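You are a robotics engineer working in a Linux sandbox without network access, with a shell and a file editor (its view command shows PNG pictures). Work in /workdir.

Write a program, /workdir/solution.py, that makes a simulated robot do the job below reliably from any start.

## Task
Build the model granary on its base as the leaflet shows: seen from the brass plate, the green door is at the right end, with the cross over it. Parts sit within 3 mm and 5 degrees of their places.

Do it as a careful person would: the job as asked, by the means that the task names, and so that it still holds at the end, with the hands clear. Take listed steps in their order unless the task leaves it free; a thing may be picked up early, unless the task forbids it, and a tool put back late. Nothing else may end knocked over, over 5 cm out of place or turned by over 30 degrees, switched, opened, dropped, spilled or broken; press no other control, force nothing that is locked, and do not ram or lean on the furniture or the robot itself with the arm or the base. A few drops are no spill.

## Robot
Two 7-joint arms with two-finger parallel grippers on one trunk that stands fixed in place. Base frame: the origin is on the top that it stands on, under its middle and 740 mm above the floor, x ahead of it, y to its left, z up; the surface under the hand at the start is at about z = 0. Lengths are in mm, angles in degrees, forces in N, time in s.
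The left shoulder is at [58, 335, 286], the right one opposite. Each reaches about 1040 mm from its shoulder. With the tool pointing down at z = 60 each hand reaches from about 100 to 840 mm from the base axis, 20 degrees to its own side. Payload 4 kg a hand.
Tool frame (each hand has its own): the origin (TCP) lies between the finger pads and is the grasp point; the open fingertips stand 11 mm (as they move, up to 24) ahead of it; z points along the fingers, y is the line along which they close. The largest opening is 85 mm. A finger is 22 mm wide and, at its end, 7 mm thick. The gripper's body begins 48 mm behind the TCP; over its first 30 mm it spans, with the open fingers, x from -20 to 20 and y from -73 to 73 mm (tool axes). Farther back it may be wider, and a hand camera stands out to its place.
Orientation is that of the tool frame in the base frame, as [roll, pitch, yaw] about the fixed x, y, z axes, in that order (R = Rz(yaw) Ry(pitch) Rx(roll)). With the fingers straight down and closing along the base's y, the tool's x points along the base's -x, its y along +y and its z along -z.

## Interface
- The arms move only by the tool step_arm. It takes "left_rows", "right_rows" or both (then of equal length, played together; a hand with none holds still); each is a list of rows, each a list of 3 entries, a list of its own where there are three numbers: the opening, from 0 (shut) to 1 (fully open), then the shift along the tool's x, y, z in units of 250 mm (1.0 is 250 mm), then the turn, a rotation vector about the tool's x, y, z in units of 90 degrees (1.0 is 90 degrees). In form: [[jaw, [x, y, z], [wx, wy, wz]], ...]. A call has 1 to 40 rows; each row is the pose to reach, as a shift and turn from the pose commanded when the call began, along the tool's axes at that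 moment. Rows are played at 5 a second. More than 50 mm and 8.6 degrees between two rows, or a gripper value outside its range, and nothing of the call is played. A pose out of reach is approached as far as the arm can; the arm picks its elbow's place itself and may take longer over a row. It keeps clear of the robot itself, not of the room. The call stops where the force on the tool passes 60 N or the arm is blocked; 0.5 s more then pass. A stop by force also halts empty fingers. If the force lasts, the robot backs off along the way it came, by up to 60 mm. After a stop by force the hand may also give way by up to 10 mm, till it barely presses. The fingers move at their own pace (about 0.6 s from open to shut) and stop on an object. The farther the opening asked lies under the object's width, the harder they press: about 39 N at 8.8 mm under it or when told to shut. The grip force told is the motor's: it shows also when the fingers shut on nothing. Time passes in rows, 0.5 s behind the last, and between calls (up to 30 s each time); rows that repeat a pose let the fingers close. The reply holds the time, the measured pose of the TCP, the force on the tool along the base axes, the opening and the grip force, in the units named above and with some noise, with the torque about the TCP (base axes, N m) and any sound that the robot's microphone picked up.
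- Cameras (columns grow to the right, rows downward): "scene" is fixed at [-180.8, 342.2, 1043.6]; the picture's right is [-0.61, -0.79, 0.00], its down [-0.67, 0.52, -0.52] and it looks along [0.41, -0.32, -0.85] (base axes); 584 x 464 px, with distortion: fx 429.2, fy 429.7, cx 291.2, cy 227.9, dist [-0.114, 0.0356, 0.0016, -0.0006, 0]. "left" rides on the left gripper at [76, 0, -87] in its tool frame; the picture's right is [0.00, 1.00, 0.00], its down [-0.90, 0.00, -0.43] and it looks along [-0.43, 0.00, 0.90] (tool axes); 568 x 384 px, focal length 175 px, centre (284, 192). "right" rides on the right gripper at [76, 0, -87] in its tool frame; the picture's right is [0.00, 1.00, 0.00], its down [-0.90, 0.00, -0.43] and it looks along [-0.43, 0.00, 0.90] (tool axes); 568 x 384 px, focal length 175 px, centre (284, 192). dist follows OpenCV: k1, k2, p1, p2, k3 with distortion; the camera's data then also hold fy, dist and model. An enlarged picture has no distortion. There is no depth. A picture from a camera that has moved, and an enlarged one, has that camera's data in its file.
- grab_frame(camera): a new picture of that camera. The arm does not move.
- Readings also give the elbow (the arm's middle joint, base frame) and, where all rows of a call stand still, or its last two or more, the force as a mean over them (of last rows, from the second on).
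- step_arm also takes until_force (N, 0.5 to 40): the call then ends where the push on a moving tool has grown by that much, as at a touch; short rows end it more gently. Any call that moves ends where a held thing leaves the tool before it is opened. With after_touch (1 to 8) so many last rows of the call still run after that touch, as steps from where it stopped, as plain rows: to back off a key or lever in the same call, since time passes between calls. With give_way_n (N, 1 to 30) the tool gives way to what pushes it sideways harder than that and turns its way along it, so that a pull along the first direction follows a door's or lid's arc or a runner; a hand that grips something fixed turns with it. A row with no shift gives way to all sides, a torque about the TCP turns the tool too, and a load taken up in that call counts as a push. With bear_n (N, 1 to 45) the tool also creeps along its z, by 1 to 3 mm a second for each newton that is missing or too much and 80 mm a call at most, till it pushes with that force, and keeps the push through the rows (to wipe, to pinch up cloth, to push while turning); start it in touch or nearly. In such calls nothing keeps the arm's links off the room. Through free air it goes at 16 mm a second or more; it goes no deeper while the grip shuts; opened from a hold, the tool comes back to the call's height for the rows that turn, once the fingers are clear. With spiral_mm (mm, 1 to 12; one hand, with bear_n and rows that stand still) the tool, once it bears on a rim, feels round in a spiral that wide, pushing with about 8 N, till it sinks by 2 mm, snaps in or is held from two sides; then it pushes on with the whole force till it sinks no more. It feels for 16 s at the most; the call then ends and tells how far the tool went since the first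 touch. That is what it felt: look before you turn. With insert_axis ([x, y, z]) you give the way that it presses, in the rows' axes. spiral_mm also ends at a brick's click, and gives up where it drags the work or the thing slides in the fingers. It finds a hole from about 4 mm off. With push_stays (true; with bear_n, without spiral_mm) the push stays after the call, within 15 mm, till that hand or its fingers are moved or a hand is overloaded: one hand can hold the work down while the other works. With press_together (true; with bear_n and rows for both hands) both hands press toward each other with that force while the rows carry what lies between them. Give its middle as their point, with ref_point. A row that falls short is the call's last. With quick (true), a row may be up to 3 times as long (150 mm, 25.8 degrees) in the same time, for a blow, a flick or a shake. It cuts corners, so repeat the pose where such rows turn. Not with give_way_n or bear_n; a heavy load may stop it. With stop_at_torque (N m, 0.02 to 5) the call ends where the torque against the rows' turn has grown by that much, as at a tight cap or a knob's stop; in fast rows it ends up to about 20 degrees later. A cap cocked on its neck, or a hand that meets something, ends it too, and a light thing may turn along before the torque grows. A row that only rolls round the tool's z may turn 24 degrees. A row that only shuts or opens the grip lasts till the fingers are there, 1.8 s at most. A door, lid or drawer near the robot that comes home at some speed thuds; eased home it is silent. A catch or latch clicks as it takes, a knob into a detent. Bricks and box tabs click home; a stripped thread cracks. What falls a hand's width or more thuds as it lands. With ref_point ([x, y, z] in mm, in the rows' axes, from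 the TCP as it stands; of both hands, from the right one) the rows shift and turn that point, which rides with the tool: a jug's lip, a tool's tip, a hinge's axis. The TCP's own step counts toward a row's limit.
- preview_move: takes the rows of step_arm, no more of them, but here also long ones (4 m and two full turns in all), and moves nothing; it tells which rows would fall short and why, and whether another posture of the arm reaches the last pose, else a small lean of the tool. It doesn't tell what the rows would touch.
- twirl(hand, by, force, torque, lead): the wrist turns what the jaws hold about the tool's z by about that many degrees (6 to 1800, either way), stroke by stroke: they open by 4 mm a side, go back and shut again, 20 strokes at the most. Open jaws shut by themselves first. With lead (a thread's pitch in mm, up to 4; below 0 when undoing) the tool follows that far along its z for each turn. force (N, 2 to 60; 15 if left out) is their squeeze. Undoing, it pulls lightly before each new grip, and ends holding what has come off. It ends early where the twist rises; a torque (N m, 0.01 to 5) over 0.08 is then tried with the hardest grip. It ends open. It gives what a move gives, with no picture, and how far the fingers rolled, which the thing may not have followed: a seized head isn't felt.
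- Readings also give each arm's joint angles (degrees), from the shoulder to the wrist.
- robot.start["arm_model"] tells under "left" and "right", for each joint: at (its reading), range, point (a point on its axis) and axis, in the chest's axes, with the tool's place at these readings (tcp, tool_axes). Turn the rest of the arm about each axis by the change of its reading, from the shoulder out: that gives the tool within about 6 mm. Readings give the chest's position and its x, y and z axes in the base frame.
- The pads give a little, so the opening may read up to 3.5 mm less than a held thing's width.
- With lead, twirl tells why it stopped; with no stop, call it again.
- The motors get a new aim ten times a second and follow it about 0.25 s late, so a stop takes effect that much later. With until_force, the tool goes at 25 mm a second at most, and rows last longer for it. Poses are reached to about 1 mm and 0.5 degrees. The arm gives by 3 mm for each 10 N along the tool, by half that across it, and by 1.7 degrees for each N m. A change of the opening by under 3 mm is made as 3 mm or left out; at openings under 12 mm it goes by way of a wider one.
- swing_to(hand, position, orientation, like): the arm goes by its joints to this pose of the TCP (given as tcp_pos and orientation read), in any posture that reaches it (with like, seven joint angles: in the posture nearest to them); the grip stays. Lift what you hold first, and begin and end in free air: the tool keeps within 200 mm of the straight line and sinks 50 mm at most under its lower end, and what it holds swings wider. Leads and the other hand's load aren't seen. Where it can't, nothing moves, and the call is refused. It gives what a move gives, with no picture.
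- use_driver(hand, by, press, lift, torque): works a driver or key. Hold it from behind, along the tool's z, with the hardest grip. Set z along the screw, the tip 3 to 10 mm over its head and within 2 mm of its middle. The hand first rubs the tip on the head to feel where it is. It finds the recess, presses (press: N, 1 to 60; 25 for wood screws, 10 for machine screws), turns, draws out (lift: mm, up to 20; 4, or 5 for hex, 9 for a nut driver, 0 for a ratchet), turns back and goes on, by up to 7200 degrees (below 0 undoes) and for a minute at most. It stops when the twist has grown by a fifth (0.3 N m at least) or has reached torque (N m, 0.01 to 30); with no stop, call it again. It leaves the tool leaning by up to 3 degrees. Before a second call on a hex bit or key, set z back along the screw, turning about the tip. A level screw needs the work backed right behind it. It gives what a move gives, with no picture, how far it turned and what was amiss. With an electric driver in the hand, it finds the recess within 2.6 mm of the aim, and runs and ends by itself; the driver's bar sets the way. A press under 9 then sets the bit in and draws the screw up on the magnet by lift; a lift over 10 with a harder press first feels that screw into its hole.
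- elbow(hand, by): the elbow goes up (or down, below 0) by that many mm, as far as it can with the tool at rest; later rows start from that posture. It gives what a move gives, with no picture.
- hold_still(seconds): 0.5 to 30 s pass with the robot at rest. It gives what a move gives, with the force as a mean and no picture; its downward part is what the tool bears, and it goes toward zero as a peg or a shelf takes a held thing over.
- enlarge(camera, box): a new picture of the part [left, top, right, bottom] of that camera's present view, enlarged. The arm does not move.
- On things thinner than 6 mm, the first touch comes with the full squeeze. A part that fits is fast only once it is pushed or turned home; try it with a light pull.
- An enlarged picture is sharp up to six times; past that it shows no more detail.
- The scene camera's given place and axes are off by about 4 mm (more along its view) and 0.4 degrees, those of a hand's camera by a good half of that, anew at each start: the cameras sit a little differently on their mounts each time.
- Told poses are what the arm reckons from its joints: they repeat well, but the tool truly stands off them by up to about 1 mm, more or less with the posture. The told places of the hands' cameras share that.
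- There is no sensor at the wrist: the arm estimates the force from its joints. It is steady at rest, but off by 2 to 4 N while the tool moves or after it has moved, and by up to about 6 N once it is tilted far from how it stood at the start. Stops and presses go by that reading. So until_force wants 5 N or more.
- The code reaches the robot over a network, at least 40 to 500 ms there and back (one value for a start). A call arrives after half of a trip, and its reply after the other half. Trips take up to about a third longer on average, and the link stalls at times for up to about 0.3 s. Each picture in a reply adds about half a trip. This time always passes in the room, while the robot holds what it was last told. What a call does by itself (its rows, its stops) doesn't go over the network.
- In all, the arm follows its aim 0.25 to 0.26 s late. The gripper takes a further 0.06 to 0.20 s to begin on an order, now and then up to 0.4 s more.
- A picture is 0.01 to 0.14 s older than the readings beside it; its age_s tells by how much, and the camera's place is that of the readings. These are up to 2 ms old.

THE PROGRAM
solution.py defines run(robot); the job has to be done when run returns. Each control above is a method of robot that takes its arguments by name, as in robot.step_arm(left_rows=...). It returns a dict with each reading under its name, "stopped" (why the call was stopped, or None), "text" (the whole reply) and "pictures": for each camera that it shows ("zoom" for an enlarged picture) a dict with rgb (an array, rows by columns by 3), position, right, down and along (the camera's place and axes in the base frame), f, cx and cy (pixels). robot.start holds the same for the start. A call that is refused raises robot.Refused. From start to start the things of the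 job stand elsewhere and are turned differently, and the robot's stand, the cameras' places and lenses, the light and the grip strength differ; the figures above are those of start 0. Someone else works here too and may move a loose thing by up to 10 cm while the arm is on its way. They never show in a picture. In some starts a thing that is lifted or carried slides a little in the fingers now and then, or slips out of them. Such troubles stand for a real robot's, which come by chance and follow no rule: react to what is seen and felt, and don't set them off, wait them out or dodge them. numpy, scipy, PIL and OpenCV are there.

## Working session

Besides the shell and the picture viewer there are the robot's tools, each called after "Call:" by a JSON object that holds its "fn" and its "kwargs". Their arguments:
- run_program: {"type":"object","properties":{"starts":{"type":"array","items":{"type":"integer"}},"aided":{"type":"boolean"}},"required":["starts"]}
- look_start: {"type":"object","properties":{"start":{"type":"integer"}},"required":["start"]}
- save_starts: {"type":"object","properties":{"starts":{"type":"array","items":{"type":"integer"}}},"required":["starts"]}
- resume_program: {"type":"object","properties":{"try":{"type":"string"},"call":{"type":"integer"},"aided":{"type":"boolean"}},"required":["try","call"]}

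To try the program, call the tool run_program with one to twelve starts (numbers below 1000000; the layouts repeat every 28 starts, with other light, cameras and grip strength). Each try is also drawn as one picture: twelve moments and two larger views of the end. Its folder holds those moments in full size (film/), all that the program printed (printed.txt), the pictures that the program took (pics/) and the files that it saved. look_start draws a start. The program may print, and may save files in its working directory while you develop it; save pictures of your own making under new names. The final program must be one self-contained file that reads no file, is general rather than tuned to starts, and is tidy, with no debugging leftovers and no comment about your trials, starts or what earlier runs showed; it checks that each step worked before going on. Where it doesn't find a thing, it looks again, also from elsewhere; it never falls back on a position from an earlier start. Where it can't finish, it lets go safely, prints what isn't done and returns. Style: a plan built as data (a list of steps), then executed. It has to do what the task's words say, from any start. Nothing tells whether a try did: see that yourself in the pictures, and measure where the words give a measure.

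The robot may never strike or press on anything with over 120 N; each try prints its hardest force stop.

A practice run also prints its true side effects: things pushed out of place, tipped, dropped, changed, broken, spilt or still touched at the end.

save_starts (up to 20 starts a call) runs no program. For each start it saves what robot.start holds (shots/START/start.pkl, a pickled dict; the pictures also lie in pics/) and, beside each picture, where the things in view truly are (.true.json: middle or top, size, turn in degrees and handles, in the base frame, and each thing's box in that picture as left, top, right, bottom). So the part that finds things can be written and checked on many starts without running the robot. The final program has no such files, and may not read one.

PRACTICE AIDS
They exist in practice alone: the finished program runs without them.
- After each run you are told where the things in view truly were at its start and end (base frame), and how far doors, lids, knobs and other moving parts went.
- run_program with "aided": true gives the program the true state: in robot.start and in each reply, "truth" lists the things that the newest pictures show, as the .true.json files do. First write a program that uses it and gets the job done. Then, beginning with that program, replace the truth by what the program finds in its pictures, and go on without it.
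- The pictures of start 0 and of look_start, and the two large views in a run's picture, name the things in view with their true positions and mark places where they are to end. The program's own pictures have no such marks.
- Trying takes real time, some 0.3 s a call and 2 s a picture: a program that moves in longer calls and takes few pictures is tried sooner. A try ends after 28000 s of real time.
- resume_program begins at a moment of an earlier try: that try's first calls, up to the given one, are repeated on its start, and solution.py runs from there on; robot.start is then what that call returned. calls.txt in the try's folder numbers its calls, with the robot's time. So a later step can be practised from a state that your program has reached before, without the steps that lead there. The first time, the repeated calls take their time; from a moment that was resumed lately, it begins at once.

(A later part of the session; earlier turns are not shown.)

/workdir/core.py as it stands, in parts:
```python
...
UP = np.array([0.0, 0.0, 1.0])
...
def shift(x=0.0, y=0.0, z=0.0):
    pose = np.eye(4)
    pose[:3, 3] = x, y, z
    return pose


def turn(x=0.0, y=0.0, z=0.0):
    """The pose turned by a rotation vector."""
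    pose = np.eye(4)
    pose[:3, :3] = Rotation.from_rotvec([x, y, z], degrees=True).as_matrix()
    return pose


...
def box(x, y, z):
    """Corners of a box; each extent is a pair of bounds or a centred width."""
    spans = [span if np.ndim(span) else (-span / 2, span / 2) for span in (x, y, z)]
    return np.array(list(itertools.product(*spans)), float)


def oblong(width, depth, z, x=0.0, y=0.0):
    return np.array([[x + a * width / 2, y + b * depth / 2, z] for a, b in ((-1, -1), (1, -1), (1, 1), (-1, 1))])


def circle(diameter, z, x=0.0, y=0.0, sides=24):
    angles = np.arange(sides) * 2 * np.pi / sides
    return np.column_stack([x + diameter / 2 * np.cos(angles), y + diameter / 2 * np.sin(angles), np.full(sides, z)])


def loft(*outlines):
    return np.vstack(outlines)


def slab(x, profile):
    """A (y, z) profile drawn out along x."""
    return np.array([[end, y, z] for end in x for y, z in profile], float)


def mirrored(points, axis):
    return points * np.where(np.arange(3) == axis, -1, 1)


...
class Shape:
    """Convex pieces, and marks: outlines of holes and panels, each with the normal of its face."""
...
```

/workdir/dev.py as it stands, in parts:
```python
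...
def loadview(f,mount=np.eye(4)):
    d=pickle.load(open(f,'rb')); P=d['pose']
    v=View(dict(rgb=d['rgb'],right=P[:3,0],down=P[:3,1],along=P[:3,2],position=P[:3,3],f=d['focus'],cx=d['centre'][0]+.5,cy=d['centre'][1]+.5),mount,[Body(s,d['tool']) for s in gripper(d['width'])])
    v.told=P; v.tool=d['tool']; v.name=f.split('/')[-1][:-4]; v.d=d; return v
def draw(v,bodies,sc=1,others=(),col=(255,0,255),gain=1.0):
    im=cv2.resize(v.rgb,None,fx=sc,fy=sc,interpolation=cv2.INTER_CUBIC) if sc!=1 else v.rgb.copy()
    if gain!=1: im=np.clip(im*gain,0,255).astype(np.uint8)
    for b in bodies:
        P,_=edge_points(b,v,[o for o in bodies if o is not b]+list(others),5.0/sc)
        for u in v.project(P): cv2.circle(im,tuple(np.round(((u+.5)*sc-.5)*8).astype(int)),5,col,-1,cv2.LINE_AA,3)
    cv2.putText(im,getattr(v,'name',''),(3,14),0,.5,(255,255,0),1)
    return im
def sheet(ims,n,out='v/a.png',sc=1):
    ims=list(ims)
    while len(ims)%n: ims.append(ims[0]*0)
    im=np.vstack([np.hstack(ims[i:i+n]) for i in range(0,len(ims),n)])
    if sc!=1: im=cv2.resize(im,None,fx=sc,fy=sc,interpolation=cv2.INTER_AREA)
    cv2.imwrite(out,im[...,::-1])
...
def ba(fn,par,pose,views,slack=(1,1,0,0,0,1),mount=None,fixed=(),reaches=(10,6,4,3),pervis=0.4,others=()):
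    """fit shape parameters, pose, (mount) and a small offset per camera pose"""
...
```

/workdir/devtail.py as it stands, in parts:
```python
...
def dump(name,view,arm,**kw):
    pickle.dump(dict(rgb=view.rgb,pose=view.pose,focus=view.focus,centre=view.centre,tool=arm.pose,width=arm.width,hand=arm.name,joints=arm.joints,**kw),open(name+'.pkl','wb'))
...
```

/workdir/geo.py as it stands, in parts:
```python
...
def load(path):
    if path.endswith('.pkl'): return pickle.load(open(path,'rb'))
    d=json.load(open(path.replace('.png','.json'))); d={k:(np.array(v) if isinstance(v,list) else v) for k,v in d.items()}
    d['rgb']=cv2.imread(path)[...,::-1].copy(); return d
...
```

View /workdir/v/a.png

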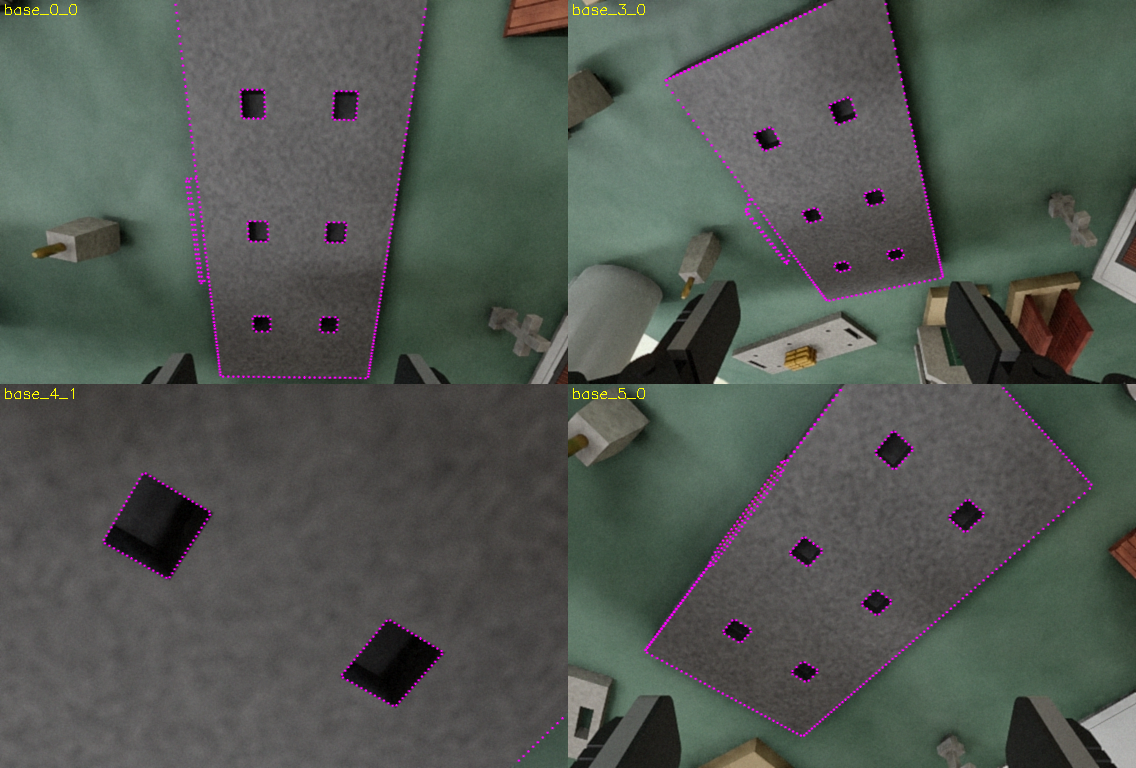

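```bash
cd /workdir; cat > m1.py <<'E'
from dev import *
V=[loadview(f) for f in sorted(glob.glob('runs/012_start0/base_*.pkl'))]
def base(L,W,H,px,py,s,pw,p0,p1,pt):
    return Shape([box(L,W,(0,H)),box(pw,(-W/2-pt,-W/2),(p0,p1))],[(oblong(s,s,H,x*px,y*py),UP) for x in(-1,0,1) for y in(-1,1)])
par=dict(L=270,W=140,H=22,px=78,py=29,s=15,pw=70,p0=4,p1=18,pt=1)
P=shift(363.9,-228.3,0)@turn(z=-79.4)
par,b,M=ba(base,par,P,V,slack=(1,1,1,0,0,1),mount=1,fixed=('H','L','W','p0'),reaches=(10,8,5,3))
pickle.dump(M,open('mountR0.pkl','wb'))
L=lambda n:[loadview(f,M) for f in sorted(glob.glob(f'runs/012_start0/{n}_*.pkl'))]
ims=[]
V=L('pil')
def pil(w0,w1,z0,z1,d,z2,z3,d2,t):
    return Shape([loft(oblong(w0,w0,z0),oblong(w1,w1,z1)),loft(circle(d,z1,sides=16),circle(d,z2,sides=16),circle(d2,z3,sides=16)),box(t,t,(0,z0))])
par,b,_=ba(pil,dict(w0=22,w1=16,z0=8,z1=56,d=6,z2=74,z3=77,d2=3,t=13),shift(209,-108,0)@turn(z=5),V,fixed=('t',),reaches=(16,10,6,4))
ims+=[draw(v,[b]) for v in V[:3]]
V=L('floor')
def floor(L,W,H,d,px,py,sx,sl,sw,ml,mw,mh):
    return Shape([box(L,W,(0,H)),box(ml,mw,(H,mh))],[(circle(d,H,x*px,y*py,16),UP) for x in(-1,0,1) for y in(-1,1)]+[(oblong(sw,sl,H,x*sx),UP) for x in(-1,1)])
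par,b,_=ba(floor,dict(L=232,W=100,H=10,d=8,px=78,py=29,sx=102,sl=42,sw=11,ml=46,mw=26,mh=35),shift(243,-530,0)@turn(z=25),V,slack=(1,1,1,0,0,1),fixed=('H',),reaches=(16,10,6,4))
ims+=[draw(v,[b]) for v in (V[6],V[7],V[11])]
sheet(ims,3)
sheet([draw(v,[],gain=1.3) for v in L('gab')[:9]],3,'v/b.png')
E
time python3 m1.py
```

```text
{'L': 270.0, 'W': 140.0, 'H': 22.0, 'px': 78.07, 'py': 29.01, 's': 14.93, 'pw': 70.11, 'p0': 4.0, 'p1': 19.51, 'pt': 0.45}
pose [ 363.85 -228.32    0.25] [  0.     0.   -79.44] medres 0.2 view offs rms 0.09
mount [-1.19  0.1   0.12 -0.06 -0.07 -0.22] offs [ 0.02 -0.   -0.14  0.07  0.06  0.05  0.11  0.08  0.09 -0.02 -0.06  0.1  -0.01  0.02 -0.12 -0.18 -0.11  0.03]
{'w0': 23.12, 'w1': 17.28, 'z0': 10.67, 'z1': 56.05, 'd': 5.89, 'z2': 73.85, 'z3': 77.15, 'd2': 2.86, 't': 13.0}
pose [ 209.18 -107.9     0.  ] [0.   0.   5.22] medres 0.21 view offs rms 0.12
{'L': 232.66, 'W': 100.27, 'H': 10.0, 'd': 8.21, 'px': 78.25, 'py': 29.08, 'sx': 104.05, 'sl': 41.08, 'sw': 10.41, 'ml': 47.54, 'mw': 24.68, 'mh': 33.95}
pose [ 243.35 -530.07    2.2 ] [ 0.    0.   25.43] medres 0.41 view offs rms 0.11
real	0m18.831s
user	0m22.126s
sys	0m0.119s
```

View /workdir/v/a.png

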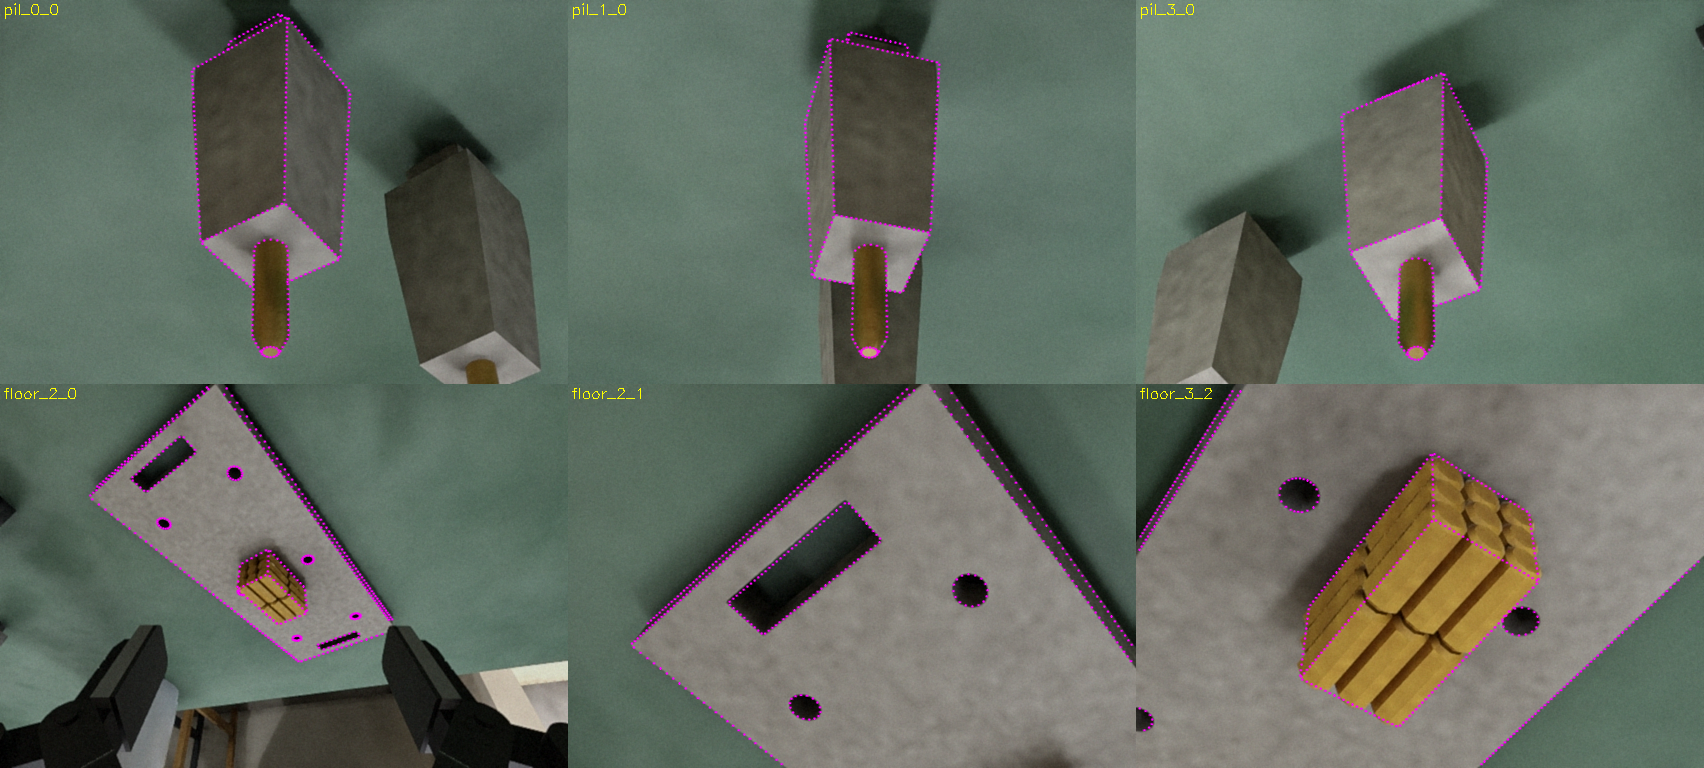

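View /workdir/v/b.png

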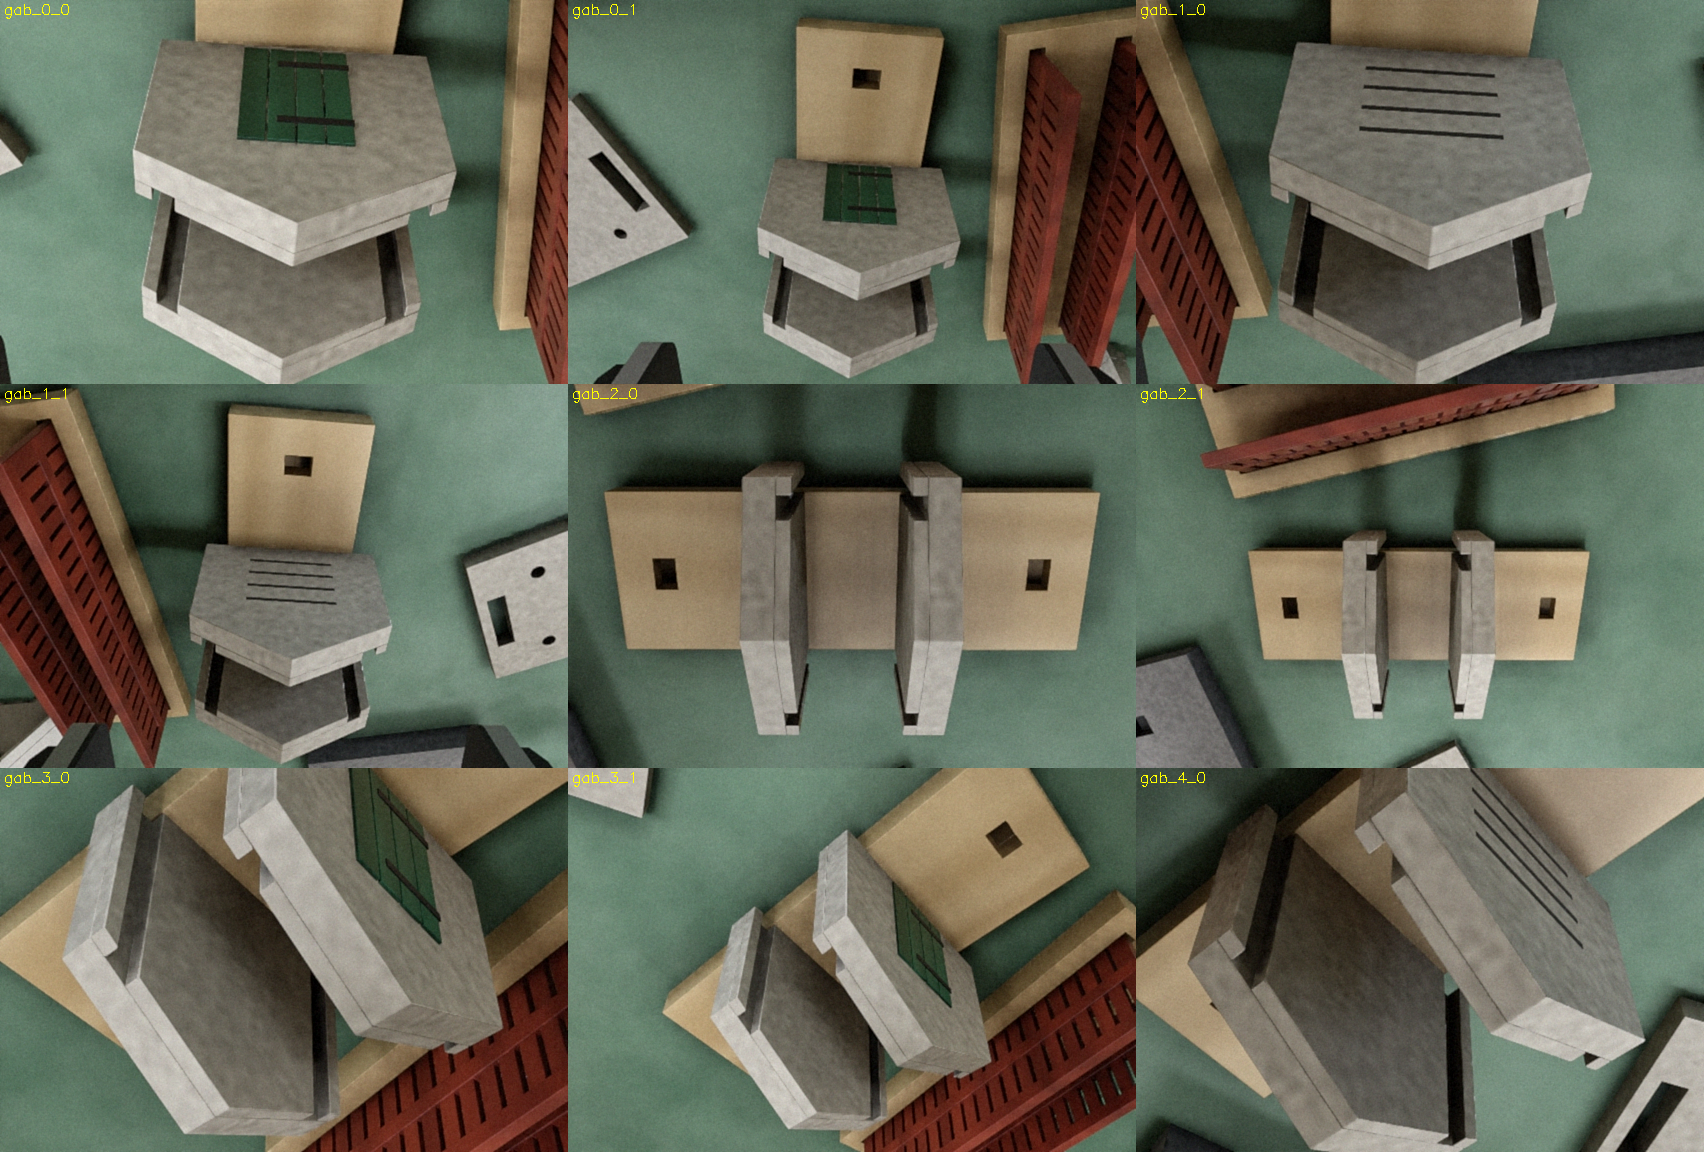

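```bash
cd /workdir
cat > m2.py <<'E'
from dev import *
M=pickle.load(open('mountR0.pkl','rb'))
L=lambda n:[loadview(f,M) for f in sorted(glob.glob(f'runs/012_start0/{n}_*.pkl'))]
V=L('gab')
def gab(g,T,t,W,z0,he,ha,yi,yo,hr,RL,RW,dw,d0,d1,sx,sa,sb):
    hi=ha-(ha-he)*yi/(W/2)
    P=[slab((T/2-t,T/2),[(-W/2,0),(W/2,0),(W/2,he),(0,ha),(-W/2,he)]),slab((-T/2,T/2-t),[(-yi,0),(yi,0),(yi,hi),(0,ha),(-yi,hi)]),box((-T/2,T/2-t),(yo,W/2),(0,hr)),box((-T/2,T/2-t),(-W/2,-yo),(0,hr))]
    A=[p+[g,0,z0] for p in P]
    door=np.array([[T/2+g+.8,y,z+z0] for y,z in[(-dw/2,d0),(dw/2,d0),(dw/2,d1),(-dw/2,d1)]])
    return Shape(A+[mirrored(p,0) for p in A]+[box(RL,RW,(0,z0))],[(door,np.array([1.,0,0]))]+[(oblong(sa,sb,z0,s*sx),UP) for s in(-1,1)])
par=dict(g=28,T=16,t=10,W=94,z0=17,he=66,ha=94,yi=35,yo=42,hr=66,RL=200,RW=66,dw=38,d0=3,d1=55,sx=76,sa=10,sb=14)
par,b,_=ba(gab,par,shift(476,-504.5,0)@turn(z=86),V,reaches=(20,14,10,6,4))
sheet([draw(v,[b],gain=1.3) for v in (V[0],V[4],V[8])]+[draw(v,[],gain=1.3) for v in L('wall')[:1]+L('wall')[2:3]+L('cross')[:2]+L('pinn')[:2]],3)
E
time python3 m2.py
```

```text
{'g': 28.07, 'T': 15.95, 't': 10.72, 'W': 93.96, 'z0': 17.24, 'he': 65.83, 'ha': 93.77, 'yi': 34.46, 'yo': 41.75, 'hr': 67.33, 'RL': 210.28, 'RW': 70.09, 'dw': 35.7, 'd0': 3.52, 'd1': 58.97, 'sx': 73.86, 'sa': 8.93, 'sb': 13.96}
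pose [ 476.36 -504.29    0.  ] [ 0.    0.   85.95] medres 0.41 view offs rms 0.16
real	0m34.704s
user	0m35.595s
sys	0m1.348s
```

View /workdir/v/a.png

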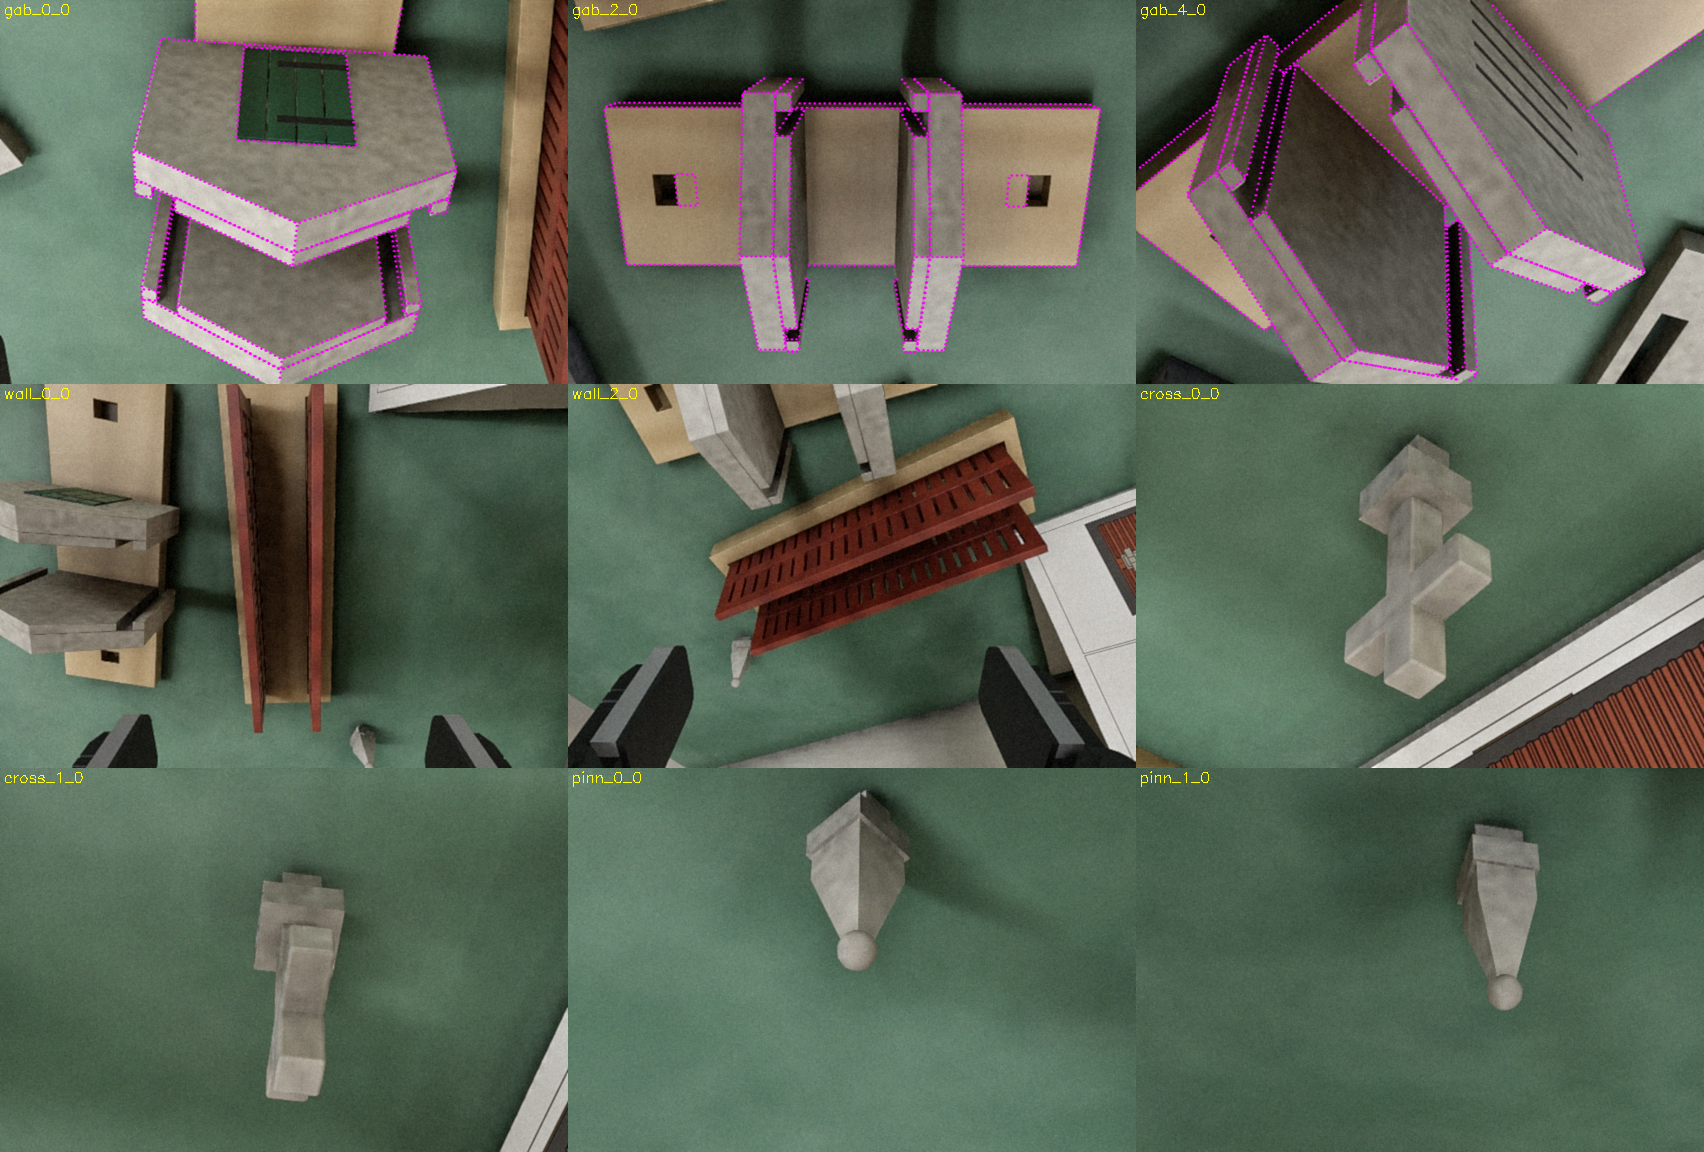

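```bash
cd /workdir && ls && cat src/a_geom.py src/b_grip.py
```

```text
core.py
dev.py
devtail.py
e1.py
e2.py
e3.py
e4.py
e5.py
e6.py
geo.py
lib0.py
m1.py
m2.py
mk.sh
mont.py
mountR0.pkl
pics
runs
shots
solution.py
src
start0
v
"""Build the model granary on its base, as its leaflet shows.

The hand cameras survey the table, and every thing is found by matching its known shape.  Each part
is then measured, picked up, measured again in the hand beside its seat, lowered by feel and checked.
Lengths are in mm and angles in degrees; a pose is a 4 x 4 matrix in the robot's base frame.
"""
import itertools
from collections import namedtuple

import cv2
import numpy as np
from scipy import ndimage
from scipy.spatial import ConvexHull
from scipy.spatial.transform import Rotation

UP = np.array([0.0, 0.0, 1.0])


class Trouble(Exception):
    """A step did not work."""


# ---------------------------------------------------------------- poses

def shift(x=0.0, y=0.0, z=0.0):
    pose = np.eye(4)
    pose[:3, 3] = x, y, z
    return pose


def turn(x=0.0, y=0.0, z=0.0):
    """The pose turned by a rotation vector."""
    pose = np.eye(4)
    pose[:3, :3] = Rotation.from_rotvec([x, y, z], degrees=True).as_matrix()
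    return pose


def inverse(pose):
    back = np.eye(4)
    back[:3, :3] = pose[:3, :3].T
    back[:3, 3] = -pose[:3, 3] @ pose[:3, :3]
    return back


def carry(pose, points):
    return np.asarray(points, float) @ pose[:3, :3].T + pose[:3, 3]


def nudge(pose, move):
    """The pose shifted by move[:3] and turned about its own origin by move[3:], in base axes."""
    moved = turn(*move[3:]) @ pose
    moved[:3, 3] = pose[:3, 3] + move[:3]
    return moved


def offset(start, end):
    """The move that nudges one pose into another."""
    spin = Rotation.from_matrix(end[:3, :3] @ start[:3, :3].T).as_rotvec(degrees=True)
    return np.concatenate([end[:3, 3] - start[:3, 3], spin])


def apart(start, end):
    """Distance and angle between two poses."""
    move = offset(start, end)
    return np.linalg.norm(move[:3]), np.linalg.norm(move[3:])


def unit(vectors):
    return vectors / (np.linalg.norm(vectors, axis=-1, keepdims=True) + 1e-12)


def bearing(vector):
    return np.degrees(np.arctan2(vector[1], vector[0]))


def wrap(angle):
    return (angle + 180.0) % 360.0 - 180.0


# ---------------------------------------------------------------- shapes

def box(x, y, z):
    """Corners of a box; each extent is a pair of bounds or a centred width."""
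    spans = [span if np.ndim(span) else (-span / 2, span / 2) for span in (x, y, z)]
    return np.array(list(itertools.product(*spans)), float)


def oblong(width, depth, z, x=0.0, y=0.0):
    return np.array([[x + a * width / 2, y + b * depth / 2, z] for a, b in ((-1, -1), (1, -1), (1, 1), (-1, 1))])


def circle(diameter, z, x=0.0, y=0.0, sides=24):
    angles = np.arange(sides) * 2 * np.pi / sides
    return np.column_stack([x + diameter / 2 * np.cos(angles), y + diameter / 2 * np.sin(angles), np.full(sides, z)])


def loft(*outlines):
    return np.vstack(outlines)


def slab(x, profile):
    """A (y, z) profile drawn out along x."""
    return np.array([[end, y, z] for end in x for y, z in profile], float)


def mirrored(points, axis):
    return points * np.where(np.arange(3) == axis, -1, 1)


class Solid:
    """A convex piece, as its face planes and the edges between them."""

    def __init__(self, corners):
        hull = ConvexHull(corners)
        self.corners = hull.points[hull.vertices]
        self.planes = np.unique(hull.equations.round(5) + 0.0, axis=0)
        self.centre = (self.corners.min(0) + self.corners.max(0)) / 2
        self.radius = np.linalg.norm(self.corners - self.centre, axis=1).max()
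        self.triangles = hull.points[hull.simplices]
        self.edges = []
        for face, others in enumerate(hull.neighbors):
            for k, other in enumerate(others):
                normals = hull.equations[[face, other], :3]
                if other > face and normals[0] @ normals[1] < 0.99999:
                    self.edges.append([*hull.points[np.delete(hull.simplices[face], k)], *normals])

    def distance(self, points):
        """At most the distance to the surface; below zero inside."""
        return (points @ self.planes[:, :3].T + self.planes[:, 3]).max(-1)

    def blocks(self, eye, points):
        """Which of the points this piece hides from the eye."""
        start = self.planes[:, :3] @ eye + self.planes[:, 3] + 0.15
        slope = (points - eye) @ self.planes[:, :3].T
        reach = -start / np.where(np.abs(slope) < 1e-9, 1e-9, slope)
        enter = np.where(slope <= -1e-9, reach, 0.0).max(1)
        leave = np.where(slope > -1e-9, reach, 1.0).min(1)
        return np.maximum(enter, 0.0) < np.minimum(leave, 1.0)


class Shape:
    """Convex pieces, and marks: outlines of holes and panels, each with the normal of its face."""

    def __init__(self, pieces, marks=()):
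        self.solids = [Solid(piece) for piece in pieces]
        self.corners = np.vstack([solid.corners for solid in self.solids])
        self.centre = (self.corners.min(0) + self.corners.max(0)) / 2
        self.radius = np.linalg.norm(self.corners - self.centre, axis=1).max()
        edges = [edge for solid in self.solids for edge in solid.edges]
        edges += [[a, b, normal, normal] for outline, normal in marks for a, b in zip(outline, np.roll(outline, 1, 0))]
        self.edges = np.array(edges, float)
        self._skins = {}

    def distance(self, points):
        return np.min([solid.distance(points) for solid in self.solids], axis=0)

    def skin(self, spacing):
        """Points spread over the surface."""
        if spacing not in self._skins:
            points = []
            for a, b, c in np.vstack([solid.triangles for solid in self.solids]):
                steps = int(np.ceil(max(np.linalg.norm(side) for side in (b - a, c - a, c - b)) * 2 / spacing))
                i, j = np.triu_indices(steps + 1)
                points.append(a + np.outer(i, b - a) / steps + np.outer(steps - j, c - a) / steps)
            points = np.vstack([self.corners] + points)
            first = np.unique(np.round(points / spacing), axis=0, return_index=True)[1]
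            self._skins[spacing] = points[np.union1d(first, np.arange(len(self.corners)))]
        return self._skins[spacing]


Body = namedtuple("Body", "shape pose")


def hidden(eye, points, bodies):
    """Which of the points the bodies hide from the eye."""
    covered = np.zeros(len(points), bool)
    rays = unit(points - eye)
    for shape, pose in bodies:
        near = np.linalg.norm(np.cross(rays, carry(pose, shape.centre) - eye), axis=1) < shape.radius
        near &= ~covered
        if near.any():
            back = inverse(pose)
            local_eye, local = carry(back, eye), carry(back, points[near])
            covered[near] = np.any([solid.blocks(local_eye, local) for solid in shape.solids], axis=0)
    return covered


def clearance(points, bodies, enough):
    """How near the points come to the bodies, if that is less than enough."""
    least = enough
    for shape, pose in bodies:
        near = np.linalg.norm(points - carry(pose, shape.centre), axis=1) < shape.radius + least
        if near.any():
            local = carry(inverse(pose), points[near])
            for solid in shape.solids:
                close = local[np.linalg.norm(local - solid.centre, axis=1) < solid.radius + least]
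                if len(close):
                    least = min(least, solid.distance(close).min())
    return least


# ---------------------------------------------------------------- the gripper

OPENING = 85.0
WRIST = 309.5
_grippers = {}


def fingertip(width):
    """How far the fingertips stand ahead of the TCP at an opening."""
    return 24.2 - 57.15 + np.sqrt(57.15 ** 2 - (width / 2 - 5.3) ** 2)


def gripper(width):
    """The hand's shape at an opening, as (fingers, everything behind them)."""
    width = round(2 * width) / 2
    if width not in _grippers:
        y, z = width / 2, fingertip(width)
        finger = [box(22, (y, y + 7.5), (z - 37.5, z)), box(16, (y + 7.5, y + 14.5), (z - 40, z - 7))]
        linkage = slab((-19.5, 19.5), [(y + 1, z - 39), (y + 17, z - 38), (y + 34, z - 47), (73, -70), (70, -96), (8, -80)])
        hand = [linkage, mirrored(linkage, 1), box(40, 84, (-95, -47)),
                loft(circle(80, -85, sides=10), circle(80, -230, sides=10)),
                loft(circle(80, -230, sides=10), circle(110, -300, sides=10), circle(100, -360, sides=10)),
                box((-57, -30), 34, (-123, -81)), box((35, 80), 96, (-176, -135))]
        _grippers[width] = Shape(finger + [mirrored(piece, 1) for piece in finger]), Shape(hand)
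    return _grippers[width]


CAMERA_CASE = Shape([box((38, 98), 28, (-125, -80))])
```

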